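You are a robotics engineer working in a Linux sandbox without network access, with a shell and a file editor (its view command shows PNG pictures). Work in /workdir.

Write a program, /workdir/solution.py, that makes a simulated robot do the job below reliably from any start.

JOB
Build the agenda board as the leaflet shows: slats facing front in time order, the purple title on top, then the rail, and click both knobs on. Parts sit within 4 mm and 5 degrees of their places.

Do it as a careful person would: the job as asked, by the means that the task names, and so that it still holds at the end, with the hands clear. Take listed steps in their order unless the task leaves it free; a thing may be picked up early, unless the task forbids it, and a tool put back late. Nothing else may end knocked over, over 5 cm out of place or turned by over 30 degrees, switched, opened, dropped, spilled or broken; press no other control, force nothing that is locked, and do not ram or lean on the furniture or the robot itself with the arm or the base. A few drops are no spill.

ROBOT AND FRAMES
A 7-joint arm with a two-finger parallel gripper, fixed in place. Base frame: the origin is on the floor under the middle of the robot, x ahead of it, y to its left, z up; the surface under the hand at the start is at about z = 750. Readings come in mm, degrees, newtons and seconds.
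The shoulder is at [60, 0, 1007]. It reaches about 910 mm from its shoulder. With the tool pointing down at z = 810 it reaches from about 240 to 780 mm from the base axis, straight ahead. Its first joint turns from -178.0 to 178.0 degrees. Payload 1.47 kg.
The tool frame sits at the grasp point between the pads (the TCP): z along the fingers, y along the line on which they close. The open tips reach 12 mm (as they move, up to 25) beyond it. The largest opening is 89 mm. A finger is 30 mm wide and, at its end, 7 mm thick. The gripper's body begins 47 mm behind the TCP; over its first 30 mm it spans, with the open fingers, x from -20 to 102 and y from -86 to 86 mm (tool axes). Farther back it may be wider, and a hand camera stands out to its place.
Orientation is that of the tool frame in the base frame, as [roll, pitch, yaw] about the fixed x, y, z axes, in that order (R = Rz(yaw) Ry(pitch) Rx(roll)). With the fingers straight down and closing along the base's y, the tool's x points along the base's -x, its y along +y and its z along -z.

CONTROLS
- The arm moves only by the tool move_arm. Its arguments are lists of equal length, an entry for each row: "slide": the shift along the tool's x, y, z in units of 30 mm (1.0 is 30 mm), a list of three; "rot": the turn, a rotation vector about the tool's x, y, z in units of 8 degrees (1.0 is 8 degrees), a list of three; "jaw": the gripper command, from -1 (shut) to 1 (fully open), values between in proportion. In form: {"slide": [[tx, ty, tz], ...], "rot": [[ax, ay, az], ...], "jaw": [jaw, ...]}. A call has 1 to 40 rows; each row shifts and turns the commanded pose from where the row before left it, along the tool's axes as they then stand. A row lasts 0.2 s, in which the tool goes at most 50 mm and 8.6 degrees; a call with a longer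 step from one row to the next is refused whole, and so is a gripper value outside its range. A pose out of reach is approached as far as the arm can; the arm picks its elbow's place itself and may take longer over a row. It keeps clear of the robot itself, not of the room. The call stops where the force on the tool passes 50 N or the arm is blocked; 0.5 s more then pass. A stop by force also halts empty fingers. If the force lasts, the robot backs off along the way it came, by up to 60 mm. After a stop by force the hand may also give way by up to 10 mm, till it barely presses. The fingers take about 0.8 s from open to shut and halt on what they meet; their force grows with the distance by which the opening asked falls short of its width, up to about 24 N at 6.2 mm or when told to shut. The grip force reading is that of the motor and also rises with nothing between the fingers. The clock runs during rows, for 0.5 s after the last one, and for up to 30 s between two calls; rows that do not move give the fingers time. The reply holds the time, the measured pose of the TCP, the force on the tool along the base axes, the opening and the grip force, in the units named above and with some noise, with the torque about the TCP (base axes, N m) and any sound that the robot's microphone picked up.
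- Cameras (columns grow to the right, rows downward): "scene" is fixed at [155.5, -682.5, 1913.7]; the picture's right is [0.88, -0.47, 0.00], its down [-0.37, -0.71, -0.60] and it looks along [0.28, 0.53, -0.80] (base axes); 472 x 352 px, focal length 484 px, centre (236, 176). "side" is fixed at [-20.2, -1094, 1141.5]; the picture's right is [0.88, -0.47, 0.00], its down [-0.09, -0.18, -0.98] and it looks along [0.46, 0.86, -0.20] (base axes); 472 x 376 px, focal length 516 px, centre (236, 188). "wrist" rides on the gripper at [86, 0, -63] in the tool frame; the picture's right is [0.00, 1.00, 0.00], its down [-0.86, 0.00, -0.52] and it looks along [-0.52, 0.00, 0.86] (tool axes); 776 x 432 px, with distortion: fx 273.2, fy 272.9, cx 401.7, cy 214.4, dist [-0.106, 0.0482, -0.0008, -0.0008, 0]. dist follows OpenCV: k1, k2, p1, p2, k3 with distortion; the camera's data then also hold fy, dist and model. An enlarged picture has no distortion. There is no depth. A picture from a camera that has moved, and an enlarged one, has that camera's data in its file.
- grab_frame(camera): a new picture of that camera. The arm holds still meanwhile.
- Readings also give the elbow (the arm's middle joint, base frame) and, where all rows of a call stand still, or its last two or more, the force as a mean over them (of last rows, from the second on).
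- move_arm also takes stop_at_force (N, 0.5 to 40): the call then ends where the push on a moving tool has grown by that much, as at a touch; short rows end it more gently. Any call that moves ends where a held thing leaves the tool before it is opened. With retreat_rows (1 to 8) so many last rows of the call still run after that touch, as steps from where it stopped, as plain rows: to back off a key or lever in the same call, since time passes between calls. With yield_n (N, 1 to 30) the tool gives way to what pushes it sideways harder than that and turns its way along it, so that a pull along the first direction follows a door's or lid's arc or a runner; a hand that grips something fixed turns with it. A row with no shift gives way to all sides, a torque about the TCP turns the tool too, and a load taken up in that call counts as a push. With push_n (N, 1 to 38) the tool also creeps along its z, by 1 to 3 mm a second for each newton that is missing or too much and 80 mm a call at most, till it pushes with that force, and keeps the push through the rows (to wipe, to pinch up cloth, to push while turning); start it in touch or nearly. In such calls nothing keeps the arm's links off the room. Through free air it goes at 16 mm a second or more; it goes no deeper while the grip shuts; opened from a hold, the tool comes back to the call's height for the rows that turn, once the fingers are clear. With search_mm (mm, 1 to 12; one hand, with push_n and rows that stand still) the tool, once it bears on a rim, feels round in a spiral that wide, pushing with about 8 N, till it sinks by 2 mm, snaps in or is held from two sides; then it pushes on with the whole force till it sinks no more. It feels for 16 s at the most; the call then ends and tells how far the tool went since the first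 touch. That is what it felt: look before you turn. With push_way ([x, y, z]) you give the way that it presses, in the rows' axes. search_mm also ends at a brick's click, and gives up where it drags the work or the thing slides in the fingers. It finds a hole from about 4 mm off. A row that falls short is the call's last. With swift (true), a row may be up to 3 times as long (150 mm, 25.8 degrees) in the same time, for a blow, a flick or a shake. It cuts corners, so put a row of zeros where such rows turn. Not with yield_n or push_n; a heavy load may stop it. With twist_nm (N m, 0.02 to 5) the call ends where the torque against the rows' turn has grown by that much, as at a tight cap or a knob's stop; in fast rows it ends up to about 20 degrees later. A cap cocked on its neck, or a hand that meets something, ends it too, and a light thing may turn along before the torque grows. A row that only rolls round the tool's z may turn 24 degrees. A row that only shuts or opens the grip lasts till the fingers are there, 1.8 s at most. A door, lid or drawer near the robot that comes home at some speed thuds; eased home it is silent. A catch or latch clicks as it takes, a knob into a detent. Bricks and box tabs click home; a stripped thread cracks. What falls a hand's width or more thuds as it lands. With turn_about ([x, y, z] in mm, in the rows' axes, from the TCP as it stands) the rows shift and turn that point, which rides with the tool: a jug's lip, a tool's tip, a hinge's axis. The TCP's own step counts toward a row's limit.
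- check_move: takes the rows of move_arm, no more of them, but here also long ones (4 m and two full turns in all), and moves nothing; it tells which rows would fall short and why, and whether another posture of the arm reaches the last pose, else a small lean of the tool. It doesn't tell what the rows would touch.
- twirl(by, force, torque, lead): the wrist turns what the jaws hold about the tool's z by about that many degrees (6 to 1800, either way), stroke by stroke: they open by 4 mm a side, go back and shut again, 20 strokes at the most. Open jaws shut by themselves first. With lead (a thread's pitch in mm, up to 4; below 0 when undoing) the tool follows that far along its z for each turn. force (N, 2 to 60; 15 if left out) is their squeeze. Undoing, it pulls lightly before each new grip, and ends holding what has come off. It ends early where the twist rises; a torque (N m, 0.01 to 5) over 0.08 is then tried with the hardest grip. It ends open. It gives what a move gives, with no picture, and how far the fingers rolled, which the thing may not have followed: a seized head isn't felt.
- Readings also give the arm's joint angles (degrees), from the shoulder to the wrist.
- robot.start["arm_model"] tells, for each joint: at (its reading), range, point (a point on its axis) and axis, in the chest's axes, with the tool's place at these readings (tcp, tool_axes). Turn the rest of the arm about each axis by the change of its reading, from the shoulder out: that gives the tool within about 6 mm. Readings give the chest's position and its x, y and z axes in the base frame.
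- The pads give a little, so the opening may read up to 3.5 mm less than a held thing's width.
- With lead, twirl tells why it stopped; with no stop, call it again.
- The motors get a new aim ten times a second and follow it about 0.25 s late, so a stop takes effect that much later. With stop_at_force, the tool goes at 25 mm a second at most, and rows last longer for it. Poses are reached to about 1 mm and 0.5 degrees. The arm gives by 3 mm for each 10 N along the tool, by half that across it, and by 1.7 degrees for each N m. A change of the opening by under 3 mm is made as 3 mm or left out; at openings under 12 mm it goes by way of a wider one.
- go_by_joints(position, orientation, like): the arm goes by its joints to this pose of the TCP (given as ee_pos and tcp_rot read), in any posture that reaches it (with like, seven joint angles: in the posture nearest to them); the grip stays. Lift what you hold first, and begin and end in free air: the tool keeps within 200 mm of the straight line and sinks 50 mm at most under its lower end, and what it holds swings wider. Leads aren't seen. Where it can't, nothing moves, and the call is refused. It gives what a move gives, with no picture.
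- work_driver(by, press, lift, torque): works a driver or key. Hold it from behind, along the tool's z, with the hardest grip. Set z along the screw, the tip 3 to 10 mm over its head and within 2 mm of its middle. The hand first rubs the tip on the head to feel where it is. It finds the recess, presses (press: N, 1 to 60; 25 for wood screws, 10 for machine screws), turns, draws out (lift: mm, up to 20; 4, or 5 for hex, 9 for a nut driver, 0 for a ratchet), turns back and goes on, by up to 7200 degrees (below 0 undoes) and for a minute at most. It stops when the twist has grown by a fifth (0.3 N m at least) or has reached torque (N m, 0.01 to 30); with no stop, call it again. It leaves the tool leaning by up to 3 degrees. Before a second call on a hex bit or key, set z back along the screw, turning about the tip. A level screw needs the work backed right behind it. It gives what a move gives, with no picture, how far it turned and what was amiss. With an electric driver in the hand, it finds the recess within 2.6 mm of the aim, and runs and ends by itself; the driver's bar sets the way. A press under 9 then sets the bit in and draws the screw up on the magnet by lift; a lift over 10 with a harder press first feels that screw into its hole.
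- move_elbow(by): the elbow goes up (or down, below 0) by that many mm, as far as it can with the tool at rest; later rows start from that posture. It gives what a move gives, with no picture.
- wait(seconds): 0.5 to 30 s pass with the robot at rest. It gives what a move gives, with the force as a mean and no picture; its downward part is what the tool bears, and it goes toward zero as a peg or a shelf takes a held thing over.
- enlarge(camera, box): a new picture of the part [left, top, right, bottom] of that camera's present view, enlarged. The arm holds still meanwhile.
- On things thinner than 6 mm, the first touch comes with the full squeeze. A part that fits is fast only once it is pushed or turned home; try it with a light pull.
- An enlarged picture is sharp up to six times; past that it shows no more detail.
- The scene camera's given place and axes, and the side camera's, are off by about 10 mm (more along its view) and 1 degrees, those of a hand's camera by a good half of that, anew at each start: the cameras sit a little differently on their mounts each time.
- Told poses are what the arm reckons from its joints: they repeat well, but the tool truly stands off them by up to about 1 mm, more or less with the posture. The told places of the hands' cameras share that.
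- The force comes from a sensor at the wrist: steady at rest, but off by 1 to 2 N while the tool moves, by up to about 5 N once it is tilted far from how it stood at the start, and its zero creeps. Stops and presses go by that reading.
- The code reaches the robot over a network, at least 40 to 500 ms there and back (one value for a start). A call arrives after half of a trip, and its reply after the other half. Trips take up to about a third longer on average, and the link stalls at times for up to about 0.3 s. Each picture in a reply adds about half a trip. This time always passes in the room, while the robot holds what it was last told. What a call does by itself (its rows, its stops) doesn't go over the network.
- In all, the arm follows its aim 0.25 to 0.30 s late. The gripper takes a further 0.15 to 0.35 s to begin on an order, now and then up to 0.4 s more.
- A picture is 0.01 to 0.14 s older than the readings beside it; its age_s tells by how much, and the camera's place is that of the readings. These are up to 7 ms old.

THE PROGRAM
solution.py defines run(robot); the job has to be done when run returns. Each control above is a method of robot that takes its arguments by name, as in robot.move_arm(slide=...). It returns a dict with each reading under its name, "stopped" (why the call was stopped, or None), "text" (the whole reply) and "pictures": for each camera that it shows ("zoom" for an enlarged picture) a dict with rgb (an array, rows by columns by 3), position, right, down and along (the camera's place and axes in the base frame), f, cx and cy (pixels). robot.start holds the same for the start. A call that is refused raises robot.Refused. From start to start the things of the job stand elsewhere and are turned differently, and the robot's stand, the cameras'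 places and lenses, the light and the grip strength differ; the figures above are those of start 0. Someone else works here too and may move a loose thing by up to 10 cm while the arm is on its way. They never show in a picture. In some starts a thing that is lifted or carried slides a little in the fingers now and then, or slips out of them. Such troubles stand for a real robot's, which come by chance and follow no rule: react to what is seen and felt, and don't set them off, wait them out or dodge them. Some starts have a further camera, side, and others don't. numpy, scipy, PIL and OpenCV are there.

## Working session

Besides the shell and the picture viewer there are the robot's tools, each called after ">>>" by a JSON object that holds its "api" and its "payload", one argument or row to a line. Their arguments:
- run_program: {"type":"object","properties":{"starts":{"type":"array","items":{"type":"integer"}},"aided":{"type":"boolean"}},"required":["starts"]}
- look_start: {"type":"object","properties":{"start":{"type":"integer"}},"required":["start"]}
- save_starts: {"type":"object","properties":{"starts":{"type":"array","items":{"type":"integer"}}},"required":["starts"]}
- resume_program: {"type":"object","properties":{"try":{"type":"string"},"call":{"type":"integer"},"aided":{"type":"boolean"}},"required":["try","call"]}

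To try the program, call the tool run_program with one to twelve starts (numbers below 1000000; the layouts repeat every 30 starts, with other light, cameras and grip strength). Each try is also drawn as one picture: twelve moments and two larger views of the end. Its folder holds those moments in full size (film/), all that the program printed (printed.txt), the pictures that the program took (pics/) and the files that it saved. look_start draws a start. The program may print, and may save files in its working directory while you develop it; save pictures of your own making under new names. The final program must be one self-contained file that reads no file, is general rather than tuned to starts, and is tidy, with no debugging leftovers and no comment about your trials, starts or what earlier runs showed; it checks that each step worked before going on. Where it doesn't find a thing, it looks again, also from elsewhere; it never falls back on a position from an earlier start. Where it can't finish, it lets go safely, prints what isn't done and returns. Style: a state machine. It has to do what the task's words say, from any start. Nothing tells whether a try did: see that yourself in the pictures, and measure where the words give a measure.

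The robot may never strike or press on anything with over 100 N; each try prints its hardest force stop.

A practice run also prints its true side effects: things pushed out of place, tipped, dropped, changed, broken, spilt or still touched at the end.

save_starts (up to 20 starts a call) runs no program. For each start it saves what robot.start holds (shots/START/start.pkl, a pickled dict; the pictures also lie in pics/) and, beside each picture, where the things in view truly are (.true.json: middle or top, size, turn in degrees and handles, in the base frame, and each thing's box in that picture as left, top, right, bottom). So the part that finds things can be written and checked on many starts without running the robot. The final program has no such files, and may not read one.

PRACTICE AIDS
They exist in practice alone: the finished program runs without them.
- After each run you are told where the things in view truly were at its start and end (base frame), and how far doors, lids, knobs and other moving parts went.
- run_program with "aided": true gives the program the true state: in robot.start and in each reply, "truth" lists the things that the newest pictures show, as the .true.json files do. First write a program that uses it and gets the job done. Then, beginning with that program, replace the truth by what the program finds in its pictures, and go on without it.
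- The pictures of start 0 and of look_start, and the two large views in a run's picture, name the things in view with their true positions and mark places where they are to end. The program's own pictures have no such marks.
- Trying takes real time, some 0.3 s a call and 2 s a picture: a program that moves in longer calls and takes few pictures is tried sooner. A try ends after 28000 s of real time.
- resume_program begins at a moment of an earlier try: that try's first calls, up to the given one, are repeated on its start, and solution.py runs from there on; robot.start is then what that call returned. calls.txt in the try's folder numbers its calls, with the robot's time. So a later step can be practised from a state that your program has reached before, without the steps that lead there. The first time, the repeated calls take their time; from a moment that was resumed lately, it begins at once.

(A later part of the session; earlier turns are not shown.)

```bash
cd /workdir; cat src/c_survey.py src/d_motion.py src/e_arm.py
```

```text
# -------------------------------------------------------------------------------- survey

def ramp(values, low, high):
    return np.clip((values - low) / (high - low), 0, 1).astype(np.float32)


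def look_of(rgb, table, look):
    """How much each pixel has the look, from 0 to 1, judged against the table's colour. A look
    is a slat's name, "wood", "metal", "dark", "black", or "any" for all but the table."""
    soft = cv2.GaussianBlur(rgb.astype(np.float32), (0, 0), 0.7)
    if look in SLAT_HUES:
        hue, saturation, value = cv2.split(cv2.cvtColor(soft / np.float32(table), cv2.COLOR_RGB2HSV))
        low, high = SLAT_HUES[look]
        least = {"green": 0.22, "purple": 0.28, "teal": 0.33}.get(look, 0.42)
        return (ramp(np.abs(wrapped(hue - (low + high) / 2)) - (high - low) / 2, 3, -3)
                * ramp(saturation, least - 0.07, least + 0.07) * ramp(value, 0.12, 0.3))
    red, green, blue = cv2.split(np.log((soft + 8) / np.float32(table + 8)))
    warm, bright = red - blue, (red + green + blue) / 3
    plain = ramp(np.abs(green - (red + blue) / 2), 0.25, 0.15)
    if look == "wood":
        return ramp(warm, 0.08, 0.25) * ramp(warm, 1.1, 0.8) * plain
    if look == "metal":
        return ramp(warm, -0.06, -0.22) * ramp(warm, -0.9, -0.7) * ramp(bright, -0.9, -0.6) * plain
    if look == "dark":
        return ramp(bright, -0.25, -0.6) * ramp(warm, 0.0, -0.15) * plain
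    if look == "black":
        return ramp(bright, -0.55, -0.95) * ramp(warm, 0.35, 0.15)
    return np.maximum(ramp(np.abs(warm), 0.1, 0.22), ramp(bright, -0.6, -0.9))


class Survey:
    """Plan views of the table from wide pictures, in which things are spotted by their look."""

    CELL = 3.0
    XS, YS = np.arange(220.0, 920.0, CELL), np.arange(-580.0, 860.0, CELL)

    def __init__(self, pictures, others=()):
        self.pictures, self.others = pictures, others
        self.plan = functools.cache(self._plan)
        self.colours = [self._table_colour(picture) for picture in pictures]
        self.colour = np.mean(self.colours, axis=0)
        taken, known = self.plan("any", TABLE)
        self.bare = (taken < 0.5) & (known > 0)
        self.edge = self.YS[self.bare.sum(axis=0) * self.CELL > 110].max(initial=0.0)

    def _grid(self, z):
        return face_grid(np.eye(4), self.XS, self.YS, [z])

    def _table_colour(self, picture):
        """The commonest warm tint on the table's plane."""
        rgb, seen = picture.sample(picture.rgb, self._grid(TABLE)[::4, self.YS < 500][:, ::4])
        warm = np.log((rgb[seen, 0] + 8.0) / (rgb[seen, 2] + 8.0))
        return np.median(rgb[seen][warm >= np.percentile(warm, 40)], axis=0)

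    def _plan(self, look, z):
        """How much each cell at that height has the look, and whether it was seen. A slat's
        colour counts in any picture, all else only where all that show the cell agree."""
        views = [picture.sample(look_of(picture.rgb, colour, look), self._grid(z), self.others)
                 for picture, colour in zip(self.pictures, self.colours)]
        looks, seen = map(np.array, zip(*views))
        merged = (looks * seen).max(axis=0) if look in SLAT_HUES else np.where(seen, looks, 1).min(axis=0)
        return np.float32(merged * seen.any(axis=0)), np.float32(seen.any(axis=0))

    def spot(self, look, z, length, width, gap, rim, near=None):
        """Level poses on the table of patches of that look, height and size, the best first.
        From `gap` mm outside the patch, a rim has to look different. Patches count the more,
        the closer they are to the pose `near`."""
        alike, known = self.plan(look, z)
        other = known - (alike if look in SLAT_HUES else self.plan("any", z)[0])
        away = 0.0 if near is None else norm(self._grid(z)[..., :2] - near[:2, 3], axis=-1)
        likely = np.float32((self.YS < self.edge) / (1 + (away / 300) ** 2))
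        layers = np.dstack([alike * likely, known, other])
        boxes = [tuple(2 * int((side / 2 + grown) / self.CELL) + 1 for side in (length, width))
                 for grown in (0, gap, gap + rim)]
        inner, between, outer = np.prod(boxes, axis=1)
        middle, apart = np.array(alike.shape) / 2, max(0.4 * length, 24)
        patches = []
        step = 180.0 if length == width else np.degrees(max(10.0, width / 3) / length)
        for yaw in np.arange(0.0, 180.0, step):
            axes = level(yaw=yaw)[:2, :2]
            half = (middle @ np.abs(axes)).astype(int)
            warp = np.c_[axes, middle - axes @ half]
            turned = cv2.warpAffine(layers, warp[::-1], tuple(2 * half),
                                    flags=cv2.INTER_LINEAR | cv2.WARP_INVERSE_MAP)
            sums = [cv2.boxFilter(turned, -1, box, normalize=False) for box in boxes]
            inside, around = sums[0] / inner, (sums[2] - sums[1]) / (outer - between)
            scores = (inside[..., 0] / np.maximum(inside[..., 1], 0.8)
                      * (around[..., 2] / np.maximum(around[..., 1], 0.8)) ** 3)
            for _ in range(6):
                _, score, _, cell = cv2.minMaxLoc(scores)
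                cv2.circle(scores, cell, int(apart / self.CELL), 0, -1)
                x, y = warp @ (*cell, 1) * self.CELL + (self.XS[0], self.YS[0])
                patches.append((score, level(x, y, TABLE, yaw)))
        distinct = []
        for score, at in sorted(patches, key=lambda patch: -patch[0]):
            if score > 0.06 and all(difference(at, other)[0] > apart for other in distinct):
                distinct.append(at)
        return distinct

    def clearance(self, points):
        """How far the points are from whatever is not bare table."""
        bare = cv2.medianBlur(np.uint8(self.bare), 3)
        distances = cv2.distanceTransform(np.pad(bare, 1), cv2.DIST_L2, 3)[1:-1, 1:-1] * self.CELL
        cells = (points[..., :2] - (self.XS[0], self.YS[0])) / self.CELL
        return map_coordinates(distances, np.moveaxis(cells, -1, 0), order=1)

    def clutter(self, points):
        """Boxes for whatever stands around the points of a part, the part itself left out."""
        levels = np.array([10, 24, 40, 60, 80])
        solid = np.cumprod([self.plan("any", TABLE + z)[0][::3, ::3] > 0.5 for z in levels], axis=0)
        grid, heights = self._grid(TABLE)[::3, ::3], (solid.T * levels).max(axis=-1).T
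        away = norm(grid[:, :, None, :2] - points[:, :2], axis=-1).min(axis=-1)
        chosen = (heights > 0) & (away > 16) & (away < 130)
        return np.array([pose(foot) @ box((-4, 4), (-4, 4), (0, height))
                         for foot, height in zip(grid[chosen], heights[chosen])]).reshape(-1, 4, 4)


# --------------------------------------------------------------------------------- reach

SHOULDER = np.array([60.0, 0.0, 1007.0])
UPPER_ARM, FOREARM, ELBOW_OFFSET, WRIST_OFFSET, HAND_LENGTH = 297.6, 351.1, 77.5, 76.0, 247.0
LEAST_STRETCH, MOST_STRETCH, MOST_ROLL, NEAREST_EYE = 190.0, 641.0, 163.0, 280.0
FULL_OPENING, FINGER_REACH = 89.0, 25.0
DOWN = rolled(180)
HAND_BODY = np.array([box((-30, 30), (-52, 52), (-100, -47)), box((-38, 38), (-52, 52), (-154, -100)),
                      box((-56, -33), (-17, 17), (-122, -84)), box((-38, 38), (-38, 38), (-200, -154)),
                      pose((92.7, 0, -74), (0, -31, 0)) @ box((-14, 14), (-22, 22), (-14, 14)),
                      pose((65, 0, -105), (0, -42, 0)) @ box((-36, 36), (-15, 15), (-7, 7))])


def finger_boxes(opening):
    """The fingers and their links in the tool frame; the tips draw back as they open."""
    half = opening / 2
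    tip = FINGER_REACH - 13 * (opening / FULL_OPENING) ** 2
    sections = [((half, half + 9), (tip - 12, tip)), ((half, half + 13), (tip - 40, tip - 12)),
                ((0.6 * half + 4, half + 28), (-36, tip - 40)), ((8, 0.7 * half + 55), (-57, -32))]
    return np.array([box((-15, 15), side * np.array(ys), zs) for ys, zs in sections for side in (1, -1)])


def aimed(position, heading, tilt):
    """The tool pointing down with its camera toward `heading`, then tilted that way."""
    return level(*position, heading) @ DOWN @ pitched(tilt)


def heading_of(tool):
    return bearing((tool[0, 0] - tool[1, 1], tool[1, 0] + tool[0, 1]))


def on_its_side(tool):
    """Whether one finger is above the other."""
    return abs(tool[2, 1]) > 0.7


def withdrawn(tool, distance):
    """The tool drawn off a part: upward, unless a finger is under the part."""
    return tool @ level(z=-1.3 * distance) if on_its_side(tool) else raised(tool, distance)


def azimuth(point):
    return bearing(point - SHOULDER)


def stretch(tools):
    """The least distance from shoulder to wrist with which the tool poses are reached."""
    axis = tools[..., :3, 2]
    back = SHOULDER - tools[..., :3, 3] + HAND_LENGTH * axis
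    return norm(back - WRIST_OFFSET * across(back, axis), axis=-1)


def posture(tools):
    """With the elbow up: the wrist, the elbow, the way from the tool's axis to the wrist, and the
    way from there along the forearm."""
    axis = tools[..., :3, 2]
    top = tools[..., :3, 3] - HAND_LENGTH * axis
    forearm_end = SHOULDER
    for _ in range(3):
        offset = across(forearm_end - top, axis)
        wrist = top + WRIST_OFFSET * offset
        line, length = unit(wrist - SHOULDER), norm(wrist - SHOULDER, axis=-1, keepdims=True)
        foot = np.clip((length + (UPPER_ARM ** 2 - FOREARM ** 2) / length) / 2, -UPPER_ARM, UPPER_ARM)
        elbow = SHOULDER + foot * line + np.sqrt(UPPER_ARM ** 2 - foot ** 2) * across(UP, line)
        forearm_end = elbow + ELBOW_OFFSET * across(elbow - SHOULDER + UP, unit(wrist - elbow))
    return wrist, elbow, offset, unit(forearm_end - wrist)


def wrist_roll(tools):
    """The last joint's angle, which is zero with the camera facing away from the robot."""
    offset = posture(tools)[2]
    return np.degrees(np.arctan2((offset * tools[..., :3, 1]).sum(axis=-1),
                                 -(offset * tools[..., :3, 0]).sum(axis=-1)))


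def spare_reach(tools):
    """How far the poses are from the arm's limits: mm of stretch or degrees of roll."""
    span = stretch(tools)
    return min(MOST_STRETCH - span.max(), span.min() - LEAST_STRETCH,
               MOST_ROLL - np.abs(wrist_roll(tools)).max())


def within_reach(tools):
    """The poses, drawn toward or away from the robot as far as the arm's stretch needs."""
    tools = tools.copy()
    for _ in range(6):
        span = stretch(tools)[..., None]
        outward = across(tools[..., :3, 3] - SHOULDER, UP)
        tools[..., :3, 3] += outward * (np.clip(span, LEAST_STRETCH, MOST_STRETCH) - span)
    return tools


def link_boxes(start, end, upward, width, height, overhang):
    along = unit(end - start)
    upward = across(upward, along)
    length = norm(end - start, axis=-1, keepdims=True) / 2 + overhang
    boxes = np.tile(np.eye(4), (len(along), 1, 1))
    boxes[:, :3] = np.stack([along * length, np.cross(upward, along) * width, upward * height,
                             (start + end) / 2], axis=-1)
    return boxes


def arm_boxes(tools):
    """For each tool pose the boxes of the links. The forearm swings out to one side of the wrist."""
    wrist, elbow, offset, forearm = posture(tools)
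    side = np.cross(offset, tools[:, :3, 2])
    bulge = wrist + 50 * side
    return np.stack([link_boxes(wrist - WRIST_OFFSET * offset, wrist, tools[:, :3, 2], 55, 47, 40),
                     link_boxes(bulge, bulge + 105 * forearm, np.cross(side, forearm), 60, 48, 42),
                     link_boxes(wrist, elbow, UP, 58, 48, 0),
                     link_boxes(elbow, SHOULDER, UP, 65, 55, 0)], axis=1)


def body_boxes(tools, carried):
    """For each tool pose the boxes of arm and hand; `carried` adds boxes in the tool frame."""
    return np.concatenate([tools[:, None] @ np.concatenate([HAND_BODY, carried]), arm_boxes(tools)], axis=1)


def line_between(start, goal, step, turn_step, unwind=False):
    """Poses after `start` up to `goal`. With `unwind` the tool turns about the vertical the
    way round that keeps the last joint off its stop, else the short way."""
    turn = 0.0
    if unwind:
        wanted = azimuth(goal[:3, 3]) - azimuth(start[:3, 3]) - wrist_roll(goal) + wrist_roll(start)
        turn = wanted + wrapped(heading_of(goal) - heading_of(start) - wanted)
    lean = turn_of(inv(start) @ level(yaw=-turn) @ goal)
    way = goal[:3, 3] - start[:3, 3]
    count = int(max(norm(way) / step, (abs(turn) + norm(lean)) / turn_step)) + 1
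    shares = np.arange(1, count + 1)[:, None] / count
    poses = np.tile(np.eye(4), (count, 1, 1))
    poses[:, :3, :3] = (Rotation.from_rotvec(shares * turn * UP, degrees=True).as_matrix()
                        @ start[:3, :3] @ Rotation.from_rotvec(shares * lean, degrees=True).as_matrix())
    poses[:, :3, 3] = start[:3, 3] + shares * way
    return poses


def plan_route(start, goal, carried, obstacles, margin=18.0):
    """The shortest route by up to two waypoints that keeps clear of the obstacles, as legs of
    poses; None if there is none. Near a tight end, that end's own gap is enough. No detour
    leads toward the back of the table, where the leaflet stands."""
    ends = np.array([start, goal])
    end_gaps = gaps(body_boxes(ends, carried), obstacles)

    def leg(first, last):
        poses = within_reach(line_between(first, last, 20.0, 4.0, unwind=True))
        poses[-1] = last
        away = norm(poses[:, None, :3, 3] - ends[:, :3, 3], axis=-1)
        needed = np.minimum(margin, (end_gaps - 1 + 0.1 * away).min(axis=1))
        return poses if (gaps(body_boxes(poses, carried), obstacles) >= needed).all() else None

    shifts = np.array([(0, 0, height) + side * toward(90 + angle) for height in (0, 50, 110, 220)
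                       for side, count in ((0, 1), (70, 5), (170, 5))
                       for angle in np.arange(count) * 45.0])
    options = [np.array([end, *within_reach(np.array([pose(shift) @ end for shift in shifts[1:]]))])
               for end in ends]
    leaving = functools.cache(lambda k: leg(start, options[0][k]))
    arriving = functools.cache(lambda k: leg(options[1][k], goal))
    detours = norm(shifts * (1.5, 1.5, 1), axis=1)
    lengths = (detours[:, None] + detours
               + norm(options[0][:, None, :3, 3] - options[1][:, :3, 3], axis=-1))
    tried = 0
    for out, back in zip(*np.unravel_index(np.argsort(lengths, axis=None), lengths.shape)):
        if (out and leaving(out) is None) or (back and arriving(back) is None):
            continue
        middle = leg(options[0][out], options[1][back])
        if middle is not None:
            return [leaving(out)] * bool(out) + [middle] + [arriving(back)] * bool(back)
        tried += 1
        if tried > 1500:
            break
    return None


# ----------------------------------------------------------------------------------- arm

class Trouble(Exception):
    """A step did not work."""


class Arm:
    """The robot's controls in terms of poses: `tool` is where the tool is, `aim` where it was sent."""

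    def __init__(self, robot):
        self.robot = robot
        self.sounds = ""
        self.bias = np.eye(4)                          # the steady error of the pose readings
        self._note(robot.start)
        self.aim, self.opening = self.tool, FULL_OPENING
        self.mount = np.eye(4)
        self.wide_angle = Picture(robot.start["pictures"]["wrist"], self.mount)
        self.lens = inv(self.tool) @ self.wide_angle.told
        self.pairs = [(self.reading, self.wide_angle.told)]

    def _note(self, reply):
        self.reading = np.eye(4)
        self.reading[:3, :3] = Rotation.from_euler("xyz", reply["tcp_rot"], degrees=True).as_matrix()
        self.tool = pose(reply["ee_pos"]) @ self.bias @ self.reading
        self.reading[:3, 3] = reply["ee_pos"]
        self.width, self.elbow = reply["width"], np.array(reply["elbow"])
        self.joints, self.load = np.array(reply["joint angles"], float), -reply["contact_force"][2]
        self.sounds += str(reply.get("heard", ""))

    @property
    def twisted(self):
        return abs(self.joints[2]) > 60

    @property
    def elbow_drift(self):
        """How far the elbow has swung from the place for which routes are planned."""
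        return norm(self.elbow - posture(self.tool)[1])

    def follow(self, poses, **options):
        """Sends the tool through the poses, one a row; false if it was stopped on the way."""
        for first in range(0, len(poses), 40):
            rows = np.array(poses[first:first + 40])
            steps = inv(np.array([self.aim, *rows[:-1]])) @ rows
            reply = self.robot.move_arm(slide=(steps[:, :3, 3] / 30).tolist(),
                                        rot=[(turn_of(step) / 8).tolist() for step in steps],
                                        jaw=[2 * self.opening / FULL_OPENING - 1] * len(rows), **options)
            self._note(reply)
            if reply["stopped"] or "leant on" in reply["text"]:
                way = np.vstack([line_between(start, goal, 0.25, 0.25)
                                 for start, goal in zip([self.aim, *rows], rows)])
                misses = way - self.tool
                self.aim = way[norm(misses[:, :3, :3], axis=(1, 2)).argmin()]
                self.aim[:3, 3] = way[norm(misses[:, :3, 3], axis=1).argmin(), :3, 3]
                return False
            self.aim = rows[-1]
        return True

    def slide(self, *goals, step=40.0, **options):
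        """Goes in straight lines through the goals, `step` mm a row."""
        return self.follow([row for start, goal in zip([self.aim, *goals], goals)
                            for row in line_between(start, goal, step, min(8.0, step))], **options)

    def settle(self, goal, focus=(0, 0, 0)):
        """Shifts the aim until the tool's point `focus` stands where `goal` puts it. The arm
        turns in steps of half a degree, so only shifts can do that."""
        for gain in (1.0, 0.6):
            error = mapped(goal, focus) - mapped(self.tool, focus)
            if norm(error) < 0.85:
                break
            self.follow([pose(gain * error) @ self.aim] * 2)

    def travel(self, goal, obstacles, load=NOTHING):
        """Goes to the goal on a free route, with the boxes `load` in the hand."""
        legs = plan_route(self.aim, goal, np.concatenate([finger_boxes(self.width), load]), obstacles)
        if legs is None:
            raise Trouble("there is no free route")
        for poses in legs:
            if not self.slide(*poses[::-2][::-1], step=48.0):
                raise Trouble("the arm was stopped on its way")
        if self.elbow_drift > 90:
            self._note(self.robot.move_elbow(by=200))
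        if np.greater(difference(self.tool, goal), (2.5, 1.0)).any():
            self.follow([self.aim] * 3)
        if np.greater(difference(self.tool, goal), (3, 1.2)).any():
            self.aim = self.tool
            self.slide(goal, step=10)
        error = (self.tool - goal)[:3, 3]
        self.aim = pose(error * (1.0 if norm(error) > 3 else 0.3)) @ self.aim
        if norm(error) > 8:
            raise Trouble("the arm fell short")

    def wipe(self, shift):
        """Moves by the shift, bearing lightly on whatever is under the fingertips."""
        self.slide(shift @ self.aim, step=2.5, push_n=float(np.clip(3.5 - self.load, 2, 9)),
                   push_way=(-self.aim[2, :3]).tolist())
        self.aim = self.tool

    def rise_to(self, height):
        if height > self.aim[2, 3] + 1:
            self.slide(within_reach(raised(self.aim, height - self.aim[2, 3])), step=20)

    def leave(self, height):
        """Takes the open fingers off a part and up to that height."""
        if on_its_side(self.aim):
            self.slide(withdrawn(self.aim, 35), step=10)
        self.rise_to(height)

    def unfold(self, goal):
        """Rises and, if it can, goes by the joints to the goal, so that the elbow is up."""
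        self.rise_to(goal[2, 3])
        orientation = Rotation.from_matrix(goal[:3, :3]).as_euler("xyz", degrees=True)
        with contextlib.suppress(self.robot.Refused):
            for _ in range(2):
                like = self.joints.copy()
                like[::2] = azimuth(goal[:3, 3]), 0, 0, wrist_roll(goal)
                self._note(self.robot.go_by_joints(position=goal[:3, 3].tolist(),
                                                   orientation=orientation.tolist(), like=like.tolist()))
                self.aim = goal
                if self.elbow_drift < 20:
                    break

    def set_opening(self, opening):
        if opening != self.opening:
            self.opening = opening
            self.follow([self.aim])

    def _reconcile(self):
        """Fits the camera's place on the tool and the bias of the readings to all the pairs of a
        reading and a camera pose so far, so that both tell the same place of the tool."""
        errors = [inv(reading) @ camera @ inv(self.lens) for reading, camera in self.pairs]
        terms = [np.c_[np.eye(3), reading[:3, :3].T] for reading, _ in self.pairs]
        values = [np.c_[error[:3, 3], turn_of(error)] for error in errors]
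        fit = np.linalg.lstsq(np.vstack([*terms, 0.6 * np.eye(6)[3:]]),
                              np.vstack([*values, np.zeros((3, 2))]), rcond=None)[0]
        self.lens, self.bias = pose(*fit[:3].T) @ self.lens, pose(*fit[3:].T)

    def _picture(self, data, margin=0.0):
        picture = Picture(data, self.mount)
        if difference(self.tool @ self.lens, picture.told)[0] < 2.5:
            self.pairs.append((self.reading, picture.told))
            self._reconcile()
        self.tool = picture.told @ inv(self.lens)
        picture.hand = list(self.tool @ grown([*finger_boxes(self.width), HAND_BODY[0]], margin))
        return picture

    def wide_picture(self):
        return self._picture(self.robot.grab_frame(camera="wrist")["pictures"]["wrist"], 6.0)

    def close_picture(self, points, margin):
        """An enlarged picture of the points, as far as they are in view, and `margin` mm around."""
        around = (points[:, None] + margin * np.vstack([np.eye(3), -np.eye(3)])).reshape(-1, 3)
        pixels = self.wide_angle.project(mapped(inv(self.tool @ self.lens @ self.mount), around))
        size = self.wide_angle.size
        low, high = np.clip(pixels.min(axis=0), 0, size), np.clip(pixels.max(axis=0), 0, size)
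        half = np.maximum(high - low, size / 6) / 2
        middle = np.clip((low + high) / 2, half, size - half)
        corners = np.rint([*middle - half, *middle + half]).astype(int).tolist()
        return self._picture(self.robot.enlarge(camera="wrist", box=corners)["pictures"]["zoom"])

    def overlook(self, eye, target, turn=0.0):
        """The tool pose that puts the camera at `eye`, or as near as it gets, looking at `target`;
        `turn` is the camera's heading relative to the way from the robot."""
        eye = eye + max(0.0, NEAREST_EYE - norm((eye - SHOULDER)[:2])) * toward(azimuth(eye))
        heading = azimuth(eye) + turn
        ahead = np.degrees(np.arctan2((target - eye) @ toward(heading), eye[2] - target[2]))
        tool = aimed((0, 0, 0), heading, np.clip(ahead + 18, 0, 45))
        tool[:3, 3] = eye - mapped(tool, self.lens[:3, 3])
        return within_reach(tool)
```

```bash
cd /workdir; cat src/f_grasps.py; sed -n 1,330p src/g_builder.py
```

```text
# -------------------------------------------------------------------------------- grasps

REGRASP_COST = 5.0
FREE_LEAN = 8.0


@dataclass(eq=False)
class Grasp:
    frame: np.ndarray       # the tool's pose in the part's frame
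    stance: np.ndarray      # the part's pose in which the grasp comes from above
    onto: np.ndarray        # the stance into which the part can be turned in this grasp
    tilt: float             # the tool's tilt from straight down in that stance
    width: float            # the part's width between the fingers
    opening: float          # the opening with which the fingers come and go
    hover: float            # the rise of the tool at which the fingers are clear of the part
    cost: float
    feel: float = 0.0       # how much deeper the fingers go unless they touch the ground
    lean: float = 0.0       # the angle by which the closing fingers tip the part in its holder

    def tipped(self, at):
        """The pose that the part at `at` takes when the fingers have closed on it."""
        return at @ pose((0, 0, SLOT_DEPTH), (self.lean, 0, 0)) @ level(z=-SLOT_DEPTH)

    def misfit(self, at):
        """A cost for how far the part at `at` is from the stance that the grasp is meant for."""
        upright = 1.0 if on_its_side(at @ self.frame) else (at @ inv(self.stance))[2, 2]
        return 10 * (1 - upright) if upright > 0.7 else np.inf


def lowest_tip(tool):
    """The lowest corner of the shut fingertips."""
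    return min(mapped(tool, [(-15, 0, FINGER_REACH), (15, 0, FINGER_REACH)]), key=lambda tip: tip[2])


def grasp(shape, heading, tilt, offset, lowest, width, play, cost, stance=UPRIGHT, onto=UPRIGHT, **details):
    """A grasp `offset` mm toward the camera, with the fingers' lowest corner at height `lowest`
    and an opening that is by `play` wider than the part."""
    tool = aimed(offset * toward(heading), heading, tilt)
    frame = inv(stance) @ raised(tool, lowest - lowest_tip(tool)[2])
    hover = shape.heights(stance)[1] - lowest + 9
    return Grasp(frame, stance, onto, tilt, width, width + play, hover, cost, **details)


def slat_grasps(styles):
    """Grasps from either end. A slat has play in its slot, so a far one can be taken leaning;
    beyond FREE_LEAN it may wedge."""
    return [grasp(SLAT, heading, tilt, offset, 3 + abs(lean) / 4, 5, 13 + abs(lean) / 4,
                  cost + (lean / 6) ** 2 + 2 * max(0, abs(lean) - FREE_LEAN), lean=lean)
            for heading in (0, 180) for tilt, offset, cost in styles
            for lean in (0, 4, -4, 8, -8, 11, -11, 14, -14, 16, -16, 19, -19)]


def fallen_slat_grasps():
    """Grasps in which a slat is laid on the posts' tops, where the fingers get at its faces."""
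    by_edges = [grasp(SLAT, heading, tilt, offset, 4, 24, play, 2 * REGRASP_COST + cost + abs(offset) / 30,
                      stance, feel=8)
                for stance in FLAT_SLATS for heading in (0, 180) for offset in (0, 45, -45, 70, -70, 85, -85)
                for tilt, play, cost in ((0, 12, 0.5), (15, 12, 0), (30, 12, 1), (15, 7, 1))]
    return by_edges + [grasp(SLAT, heading, tilt, 8, 3, 5, 13, 2 * REGRASP_COST, UPENDED_SLAT)
                       for heading in (0, 180) for tilt in (10, 20, 35)]


def shifting_grasps(shape, stance, width, cost, headings=(0, 180)):
    """Grasps that only serve to lay a fallen part down in a better place."""
    return [grasp(shape, heading, tilt, 0, 2, width, 14, cost + tilt / 30, stance, stance)
            for heading in headings for tilt in (5, 20, 35)]


def fallen_post_grasps():
    """Grasps in which a lying post is stood up, or else laid down the better way round."""
    for stance, width in zip(LYING_POSTS, (18, 24, 18, 24)):
        for tilt, cost in ((-15, 0), (0, 0.5), (-30, 1)):
            yield grasp(POST, 0, tilt, -8, 1.5, width, 14, REGRASP_COST + cost, stance)
        yield from shifting_grasps(POST, stance, width, 2 * REGRASP_COST)


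def turning_grasps(stance, onto, cost):
    """Grasps that turn a knob from one stance onto another, just clear of the table in both."""
    turn = turn_of(stance @ inv(onto))[1]
    for (heading, sense), tilt in itertools.product(((0, 1), (180, -1)), range(-35, 66, 10)):
        if -35 <= tilt + sense * turn <= 65:
            yield min((grasp(KNOB, heading, tilt, offset, 2, 24.5, 14, cost, stance, onto)
                       for offset in range(-30, 31)),
                      key=lambda grip: abs(lowest_tip(onto @ grip.frame)[2] - 3))


def fallen_knob_grasps():
    """A knob on its head is first laid on its side, and stood up from there."""
    return [*turning_grasps(LYING_KNOB, UPRIGHT, REGRASP_COST),
            *shifting_grasps(KNOB, LYING_KNOB, 25, 2 * REGRASP_COST),
            *shifting_grasps(KNOB, LYING_KNOB, KNOB_HEIGHT, 2 * REGRASP_COST + 2, (90, 270)),
            *turning_grasps(TIPPED_KNOB, LYING_KNOB, 3 * REGRASP_COST),
            *turning_grasps(UPENDED_KNOB, LYING_KNOB, 3 * REGRASP_COST),
            *shifting_grasps(KNOB, UPENDED_KNOB, 25, 4 * REGRASP_COST)]


@dataclass(eq=False)
class Kind:
    shape: Shape
    grasps: list            # the grasps in which the part can be put into its place
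    fetching: list          # those that only serve to bring it to where it is grasped anew
    stances: list           # how it may lie after a fall, each with the span to be searched
    symmetries: tuple       # the turns about its upright axis under which it stays the same
    lift: float             # the rise that takes it clear of where it lay
    peeks: list             # shifts (toward the camera, across, up) at which it and its place show
    play: tuple             # how far it may move between the pads: forward, down and tipping
    doubt: tuple            # how far a lead may be off: along, across and in its turn
    proof: float            # the support with which a picture has to confirm it


POSTS = Kind(
    POST,
    grasps=[grasp(POST, heading, tilt, 0, POST_HEIGHT - 38, width, 16, cost)
            for heading, width in ((0, 18), (90, 24), (180, 18), (270, 24))
            for tilt, cost in ((0, 0.5), (10, 0), (20, 0), (28, 0.5), (35, 1.5))],
    fetching=list(fallen_post_grasps()),
    stances=[*[(level(yaw=yaw), (30, 30, 6, 0, 0, 45)) for yaw in (0, 90, 180, 270)],
             *[(level(yaw=yaw) @ stance, (40, 18, 14, 12, 10, 7))
               for stance in LYING_POSTS for yaw in (0, 180)]],
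    symmetries=(0,), lift=39, peeks=[(-52, 72, 16), (-52, -72, 16), (-40, 0, 16)], play=(10, 22, 12),
    doubt=(30, 30, 24), proof=0.62)
SLATS = Kind(
    SLAT,
    grasps=slat_grasps([(20, 8, 0), (25, 18, 1), (16, 2, 1.5)]),
    fetching=slat_grasps([(8, 0, 0.5), (30, 0, 0.3), (40, 0, 0.8), (30, -40, 1.2)]) + fallen_slat_grasps(),
    stances=[(SLAT.stance(rolled(angle)), (35, 22, 19, 22, 9, 7)) for angle in (0, 45, 90, 135)],
    symmetries=(0,), lift=34, peeks=[(0, 0, 0)], play=(0, 22, 0), doubt=(50, 15, 7), proof=0.45)
RAILS = Kind(
    RAIL,
    grasps=[*[grasp(RAIL, 0, tilt, offset, -10, 22, 18, cost)
              for tilt, offset, cost in ((20, 30, 0), (30, 30, 1), (10, 42, 2))],
            *[grasp(RAIL, 0, tilt, offset, 3, 22, 14, cost, feel=5)
              for tilt, offset, cost in ((30, 12, 8), (20, 26, 8.5))]],
    fetching=[],
    stances=[(RAIL.stance(rolled(angle)), (30, 20, 15, 10, 7, 7)) for angle in (0, 90)],
    symmetries=(0, 180), lift=32, peeks=[(0, 28, 0)], play=(10, 14, 12), doubt=(25, 20, 7), proof=0.45)
KNOBS = Kind(
    KNOB,
    grasps=[grasp(KNOB, 0, tilt, 0, 2.5, 25, 17, cost)
            for tilt, cost in ((10, 0.5), (20, 0), (30, 1), (38, 3))],
    fetching=[*[grasp(KNOB, 0, tilt, -tilt / 4, 10, 25, 8, 0) for tilt in (0, 15, 30, 45, 55)],
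              *fallen_knob_grasps()],
    stances=[*[(stance, (22, 22, 2, 0, 0, 0)) for stance in (UPRIGHT, UPENDED_KNOB)],
             *[(level(yaw=yaw) @ stance, (22, 22, 2, 0, 0, 20))
               for stance in (LYING_KNOB, TIPPED_KNOB) for yaw in range(0, 360, 40)]],
    symmetries=tuple(range(0, 360, 15)), lift=45, peeks=[(-28, 0, 0)], play=(0, 14, 0), doubt=(22, 22, 0),
    proof=0.55)
KINDS = {"post": POSTS, "rail": RAILS, "knob": KNOBS, **dict.fromkeys(SLAT_HUES, SLATS)}


def strain(tools, opening, obstacles, clutter=NOTHING):
    """A cost for tool poses near the arm's limits or near obstacles; infinite if impossible.
    Clutter is known only roughly, so it rules nothing out."""
    spare = spare_reach(tools)
    if spare < 0 or tools[0, 2, 2] > 0.1:
        return np.inf
    body = body_boxes(tools, finger_boxes(opening))
    gap = gaps(body, obstacles).min()
    if gap < 2.5:
        return np.inf
    outstretched = max(0.0, tools[0, :3, 2] @ toward(azimuth(tools[0, :3, 3])) - 0.75)
    squeeze = 12 - gaps(body, clutter, 12.0).min()
    return 30 / (spare + 6) + 20 * outstretched + 8 / gap + squeeze * (0.1 + 0.04 * squeeze)


def repetition(at, failures):
    """A cost for how near a pose is to those that were aimed at in vain."""
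    return sum(8 * np.exp(-sum(difference(at, failure)) / 30) for failure in failures)


def easiest(kind, grip, at, rise, obstacles, clutter=NOTHING, failures=NOTHING):
    """Of the poses that are the same to the part as `at`, the one at which the arm has the least
    strain in that grasp, from there to `rise` away; and that strain."""
    def cost(frame):
        misfit, tool = grip.misfit(frame), frame @ grip.frame
        if misfit == np.inf:
            return misfit
        distances = np.linspace(0, max(rise, grip.hover), 2 + int(rise / 50))
        way = np.array([withdrawn(tool, distance) for distance in distances])
        return misfit + strain(way, grip.opening, obstacles, clutter) + repetition(tool, failures)

    poses = [at @ level(yaw=turn) for turn in kind.symmetries]
    costs = [cost(frame) for frame in poses]
    return poses[np.argmin(costs)], min(costs)


# ------------------------------------------------------------------------------- builder

class State(enum.Enum):
    SURVEY = enum.auto()
    STUDY = enum.auto()
    ORIENT = enum.auto()
    FIND = enum.auto()
    PLAN = enum.auto()
    DRAG = enum.auto()
    PICK = enum.auto()
    GAUGE = enum.auto()
    CARRY = enum.auto()
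    INSERT = enum.auto()
    RELEASE = enum.auto()
    CHECK = enum.auto()
    SET_DOWN = enum.auto()
    RECOVER = enum.auto()
    FINISH = enum.auto()
    DONE = enum.auto()


@dataclass(eq=False)
class Step:
    name: str
    seat: np.ndarray        # where the part belongs, in the plinth's frame
    done: bool = False

    @property
    def rise(self):
        """The height above the seat from which the part is put in."""
        top = PLINTH_HEIGHT if self.name == "post" else POST_TOP + PIN_HEIGHT
        return top + 9 - self.seat[2, 3]


@dataclass(eq=False)
class Move:
    """One part's way in one grasp."""
    grasp: Grasp
    source: np.ndarray
    direct: bool            # false where the part is only set down to be grasped anew
    clutter: np.ndarray     # boxes for what stands around the source
    place: np.ndarray = None


def leaflet_steps(plinth):
    """The steps in the leaflet's order; of two like parts the farther one comes first."""
    seats = sorted(POST_SEATS, key=lambda seat: -norm((plinth @ seat)[:3, 3] - SHOULDER))
    return [*[Step("post", seat) for seat in seats],
            *[Step(name, level(z=PLINTH_HEIGHT + k * SLAT_HEIGHT)) for k, name in enumerate(SLAT_HUES)],
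            Step("rail", level(z=POST_TOP)),
            *[Step("knob", seat @ level(PIN_X, 0, POST_HEIGHT + RAIL_HEIGHT)) for seat in seats]]


TABLE_BOX = box((0, 1400), (-1000, 1000), (TABLE - 100, TABLE - 4))
LOW_THINGS = raised(TABLE_BOX, 34)
EYE_HEIGHT, SURVEY_HEIGHT, FARTHEST = 1135.0, 1260.0, 900.0
SURVEY_EYES = [((470, -210), (470, 290)), ((560, -330), (400, 30), (560, 400)),
               ((620, -100), (380, -300), (620, 220), (330, 420))]
STUDY_VIEWS = [((0, -190), 40), ((150, 0), -100), ((0, 190), -40), ((-150, 0), 100)]
NEUTRAL = aimed((450, 50, 1150), 0, 20)
GREATEST_WEIGHT = 2.3       # newtons; a greater load means that the holder comes along
PATIENCE = 10


class Builder:
    """The state machine. Each state is a method that returns the next state."""

    def __init__(self, robot):
        self.arm = Arm(robot)
        self.steps = leaflet_steps(np.eye(4))
        self.plan_view = self.plinth = None
        self.plinth_seen = self.front_known = False
        self.table_edge = np.inf
        self.leads = {name: [] for name in KINDS}      # where parts are thought to be
        self.loose = {name: [] for name in KINDS}      # measured poses of parts yet to be used
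        self.left_at = {}                              # where the hand last let go of a part
        self.astray = set()                            # parts that may lie anywhere, in any way
        self.neighbours = NOTHING                      # boxes of the slats that stand by a fallen part
        self.prints = {}                               # each slat's print as seen upright
        self.move = None
        self.held = None                               # the part's pose in the tool frame
        self.clear_height = 0.0                        # where the last descent began
        self.spread = np.zeros(2)                      # how the posts' tops stand apart beyond plan
        self.surveys = self.setbacks = 0
        self.troubled = None
        self.failures = []                             # poses aimed at in vain in this step

    def run(self):
        state = State.SURVEY
        while state is not State.DONE:
            try:
                state = getattr(self, state.name.lower())()
            except (Trouble, self.arm.robot.Refused) as trouble:
                print(f"{state.name}: {trouble}")
                self.troubled, self.setbacks = state, self.setbacks + 1
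                state = State.RECOVER if self.setbacks < PATIENCE + 3 else State.FINISH

    # What is known

    @property
    def step(self):
        return next((step for step in self.steps if not step.done), None)

    @property
    def kind(self):
        return KINDS[self.step.name]

    @property
    def seat(self):
        return self.plinth @ self.step.seat

    @property
    def cargo(self):
        """The boxes of the held part in the tool frame."""
        return NOTHING if self.held is None else self.held @ self.kind.shape.boxes

    @property
    def front(self):
        return bearing(-self.plinth[:3, 1])

    def offset(self, at):
        """How far the corners of the step's part at that pose are from where they belong."""
        corners = self.kind.shape.corners
        return min(norm(mapped(at @ level(yaw=turn) - self.seat, corners), axis=1).max()
                   for turn in self.kind.symmetries)

    def over_plinth(self, at):
        return (np.abs((inv(self.plinth) @ at)[:2, 3]) < PLINTH.high[:2]).all()

    def needed(self, name):
        return sum(step.name == name and not step.done for step in self.steps)

    def built(self, plinth):
        """The boxes of the parts that are in place."""
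        return np.concatenate([NOTHING, *[plinth @ step.seat @ KINDS[step.name].shape.boxes
                                          for step in self.steps if step.done]])

    def things(self, besides=None):
        """The boxes of the board and of the known loose parts, but for the part at `besides`."""
        if self.plinth is None:
            return NOTHING
        free = max(0, self.needed("post") - (self.held is not None))
        standing = [(PLINTH, self.plinth),
                    *[(KINDS[step.name].shape, self.plinth @ step.seat) for step in self.steps if step.done],
                    *[(POST, at) for at in (self.loose["post"] + self.leads["post"])[:free]]]
        return np.concatenate([self.neighbours, *[at @ shape.boxes for shape, at in standing
                                                  if besides is None or difference(at, besides)[0] > 6]])

    def obstacles(self, floor=TABLE_BOX, besides=None):
        wall = box((0, 1400), (min(self.table_edge + 15, 1000), 1400), (0, 2000))
        return np.concatenate([[floor, wall], self.things(besides)])

    def travel(self, goal, avoid=NOTHING):
        clutter = NOTHING if self.move is None else self.move.clutter
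        self.arm.travel(goal, np.concatenate([self.obstacles(LOW_THINGS), clutter, avoid]), self.cargo)

    def untwist(self):
        """Gives a twisted arm its usual posture back; whether that was needed."""
        twisted = self.arm.twisted
        if twisted:
            self.travel(NEUTRAL)
            self.arm.unfold(NEUTRAL)
        return twisted

    # Looking

    def view(self, eye, target, turn=0.0):
        """The tool pose for that view, moved away from the wall where it comes too near."""
        tool = self.arm.overlook(eye, target, turn)
        body = body_boxes(tool[None], finger_boxes(FULL_OPENING))[0]
        leftmost = (body[:, 1, 3] + np.abs(body[:, 1, :3]).sum(axis=1)).max()
        return level(y=min(0.0, self.table_edge - 15 - leftmost)) @ tool

    def look_at(self, shape, at, margin, way, slant=1.0):
        """A close picture of the shape from a place with a free view, if possible toward `way`;
        after a look in vain, from beside that."""
        if self.troubled in (State.FIND, State.ORIENT):
            way += (0, 25, -25)[self.setbacks % 3]
        points, middle = mapped(at, shape.points[::5]), mapped(at, shape.middle)
        distance = slant * (120 if shape is SLAT else 80)
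        eyes = [middle + distance * toward(way + turn) + (EYE_HEIGHT - middle[2]) * UP
                for turn in (0, 35, -35, 70, -70, 110, -110)]
        others = self.things(besides=at)
        hidden = [behind(others, eye, points).mean() + 0.04 * k for k, eye in enumerate(eyes)]
        self.arm.set_opening(FULL_OPENING)
        self.travel(self.view(eyes[np.argmin(hidden)], middle))
        picture = self.arm.close_picture(mapped(at, shape.corners), margin)
        if self.over_plinth(at):
            picture.camera = self.plinth @ inv(self.plinth_in_view()) @ picture.camera
        return picture

    def plinth_in_view(self):
        """The plinth's pose as it seems from where the arm stands, since the camera's told place
        errs with the arm's posture."""
        picture = self.arm.close_picture(mapped(self.plinth, PLINTH.corners), 12)
        at, support = locate([picture], PLINTH, self.plinth, (7, 7, 4, 0, 0, 0), (5, 5, 2, 0.2, 0.2, 0.3),
                             self.things(besides=self.plinth), tones=self.tones_of("dark"))
        return at if support > 0.6 else self.plinth

    def tones_of(self, look):
        """The function that makes things of that look stand out in a picture, if there is one."""
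        if look in ("dark", *SLAT_HUES):
            return lambda picture: look_of(picture.rgb, self.plan_view.colour, look)
        return None

    def coloured(self, picture, at, others):
        """Whether the step's part at that pose stands out by its colour, if it is a slat."""
        return self.kind is not SLATS or Sight(picture, SLAT, at, others).contrast(
            inv(picture.camera) @ at, self.tones_of(self.step.name)(picture)) > 0.3

    def measure(self, picture, guess, span=(4, 4, 3), turns=(0,)):
        """The exact pose of the step's part near `guess`; None if it doesn't show."""
        kind, others = self.kind, self.things(besides=guess)
        along, sideways, spin = np.minimum(span, kind.doubt)
        at, support = max((locate([picture], kind.shape, guess @ level(yaw=turn),
                                  (along, sideways, 0, 0, 0, spin), (along, sideways, 0.7, 0.2, 0.2, spin),
                                  others, kind.shape.centre(guess), self.tones_of(self.step.name))
                           for turn in turns), key=lambda result: result[1])
        return at if support > kind.proof and self.coloured(picture, at, others) else None

    def examine(self, lead):
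        """Looks closely at a lead; the exact pose of the part there, or None."""
        kind = self.kind
        if kind is not SLATS:
            picture = self.look_at(kind.shape, lead, 35, azimuth(lead[:3, 3]) + 180)
            return self.measure(picture, lead, kind.doubt, (0, 180) if kind is POSTS else (0,))
        first = None
        for _ in range(2):
            picture = self.look_at(SLAT, lead, 45, bearing(-lead[:3, 1]))
            at = self.measure(picture, lead, kind.doubt)
            if at is None:
                break
            if lettering([picture], at) > 0:
                self.prints[self.step.name] = print_pattern(picture, at)
                return at
            first, lead = at if first is None else first, at @ level(yaw=180)
        return first

    def search(self, lead):
        """Looks at a lead from two sides; the pose of the part there however it lies, or None."""
        kind, shape, tones = self.kind, self.kind.shape, self.tones_of(self.step.name)
        centre = shape.centre(lead)
        pictures = [self.look_at(shape, lead, 50, bearing(side * centre[:3, 1]), 2.8 if kind is KNOBS else 1)
                    for side in (1, -1)]
        self.neighbours = self.standing_slats(pictures)
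        others = np.concatenate([self.plinth @ PLINTH.boxes, self.built(self.plinth), self.neighbours])
        ground = raised(centre, shape.heights(lead)[0] - centre[2, 3])
        guesses = [(lead, np.minimum(kind.stances[0][1], 4)),
                   *[(ground @ stance, sigma) for stance, sigma in kind.stances]]
        best, least = None, kind.proof + 0.1
        for at, sigma in guesses:
            if difference(shape.centre(at), centre)[0] < 30:
                for span in (np.multiply(sigma, (1, 1, 1, 0, 1, 1)), np.minimum(sigma, (3, 3, 3, 20, 2, 2))):
                    at, _ = locate(pictures, shape, at, span, sigma, others, shape.centre(at), tones)
                support, room = self.support_in(pictures, at, others), gaps((at @ shape.boxes)[None], self.neighbours)
                if support > least and min(room[0], shape.heights(at)[0] - TABLE + 1) > -3:
                    best, least = at, support
        return self.right_way_round(best, pictures) if kind is SLATS and best is not None else best

    def standing_slats(self, pictures):
        """The boxes of the later steps' slats, as far as the pictures show them in their rack."""
        fits = [locate(pictures, SLAT, lead, (20, 8, 0, 0, 0, 3), (20, 8, 0.7, 2, 0.2, 3),
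                       tones=self.tones_of(name))
                for name in filter(self.needed, SLAT_HUES) if name != self.step.name
                for lead in self.leads[name][:1]]
        return np.concatenate([NOTHING, *[at @ SLAT.boxes for at, support in fits if support > 0.55]])

    def support_in(self, pictures, at, others):
        """How well the pictures that have it in view confirm the step's part at that pose. Each
        is fitted on its own, since views from far apart disagree a little."""
        shape = self.kind.shape
        views = [view for view in pictures if view.covered(mapped(at, shape.points), others).mean() < 0.5]
        if not any(self.coloured(view, at, others) for view in views):
            return 0.0
        return np.mean([locate([view], shape, at, (1, 1, 0, 0, 0, 0), (1, 1, 0.5, 0, 0, 0), others,
                               shape.centre(at))[1] for view in views])

    def right_way_round(self, at, pictures):
        """Of the four poses in which a slat fills the same space, the one that agrees best with
        its print and with the way its ends pointed before."""
        before = self.left_at.get(self.step.name, np.zeros((4, 4)))[:3, 0]
        known = self.prints.get(self.step.name, 0.0)

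        def agreement(way):
            likeness = max(0.5, *[(print_pattern(picture, way) * known).sum() for picture in pictures])
            return 4 * lettering(pictures, way) + 10 * likeness + way[:3, 0] @ before + 0.3 * way[2, 2]

        turns = (np.zeros(3), *180 * np.eye(3))
        return max((at @ pose(SLAT.middle, turn) @ pose(-SLAT.middle) for turn in turns), key=agreement)

    def measure_spread(self):
        """Measures the posts' tops, which may lean apart by more than the rail's holes allow."""
        picture = self.look_at(SLAT, raised(self.plinth, POST_TOP - SLAT_HEIGHT), 17, self.front)
        posts = [self.plinth @ seat for seat in POST_SEATS]
        fits = [locate([picture], POST, post, (4, 4, 0, 0, 0, 0), (3, 3, 0, 0.1, 0.1, 0.5),
                       self.things(besides=post), raised(post, POST_HEIGHT)) for post in posts]
        if min(support for _, support in fits) > 0.5:
            right, left = [mapped(at - post, (0, 0, POST_HEIGHT)) for (at, _), post in zip(fits, posts)]
            self.spread = (right - left) @ self.plinth[:3, :2]

    # The part in the hand

    def between_pads(self):
        """The tool's frame without the grasp's tilt: x along the part, toward the camera."""
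        return self.arm.tool @ pitched(-self.move.grasp.tilt)

    def in_front(self, at, depth=np.inf):
        """Points of the step's part at that pose on the camera's side of the fingers, from the
        farthest one to `depth` mm nearer."""
        points = mapped(inv(self.between_pads()) @ at, self.kind.shape.points)
        points = points[points[:, 0] > min(-14, points[:, 0].max() - 14)]
        reach = norm(points, axis=1)
        return mapped(self.between_pads(), points[reach > reach.max() - depth])

    def measure_held(self, also=np.zeros((0, 3)), others=()):
        """Measures how the part sits in the hand: snugly as before, slid and tipped, or as the
        grasp was planned. Returns the picture of its far end, which takes in the points `also`."""
        arm, kind, name = self.arm, self.kind, self.step.name
        expected, pivot = arm.tool @ self.held, self.between_pads()
        pictures = [arm.close_picture(np.vstack([self.in_front(expected, 26), also]), 7)]
        if kind in (POSTS, RAILS):
            pictures.append(arm.close_picture(self.in_front(expected), 10))

        def fit(guess, span, sigma):
            return locate(pictures, kind.shape, guess, span, sigma, others, pivot, self.tones_of(name))

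        forward, sink, tip = kind.play
        snug = (1.2, 1.2, 0, 0, min(tip, 1.2), 0), (1, 1, forward / 10, 0.2, tip / 6, 0.3)
```

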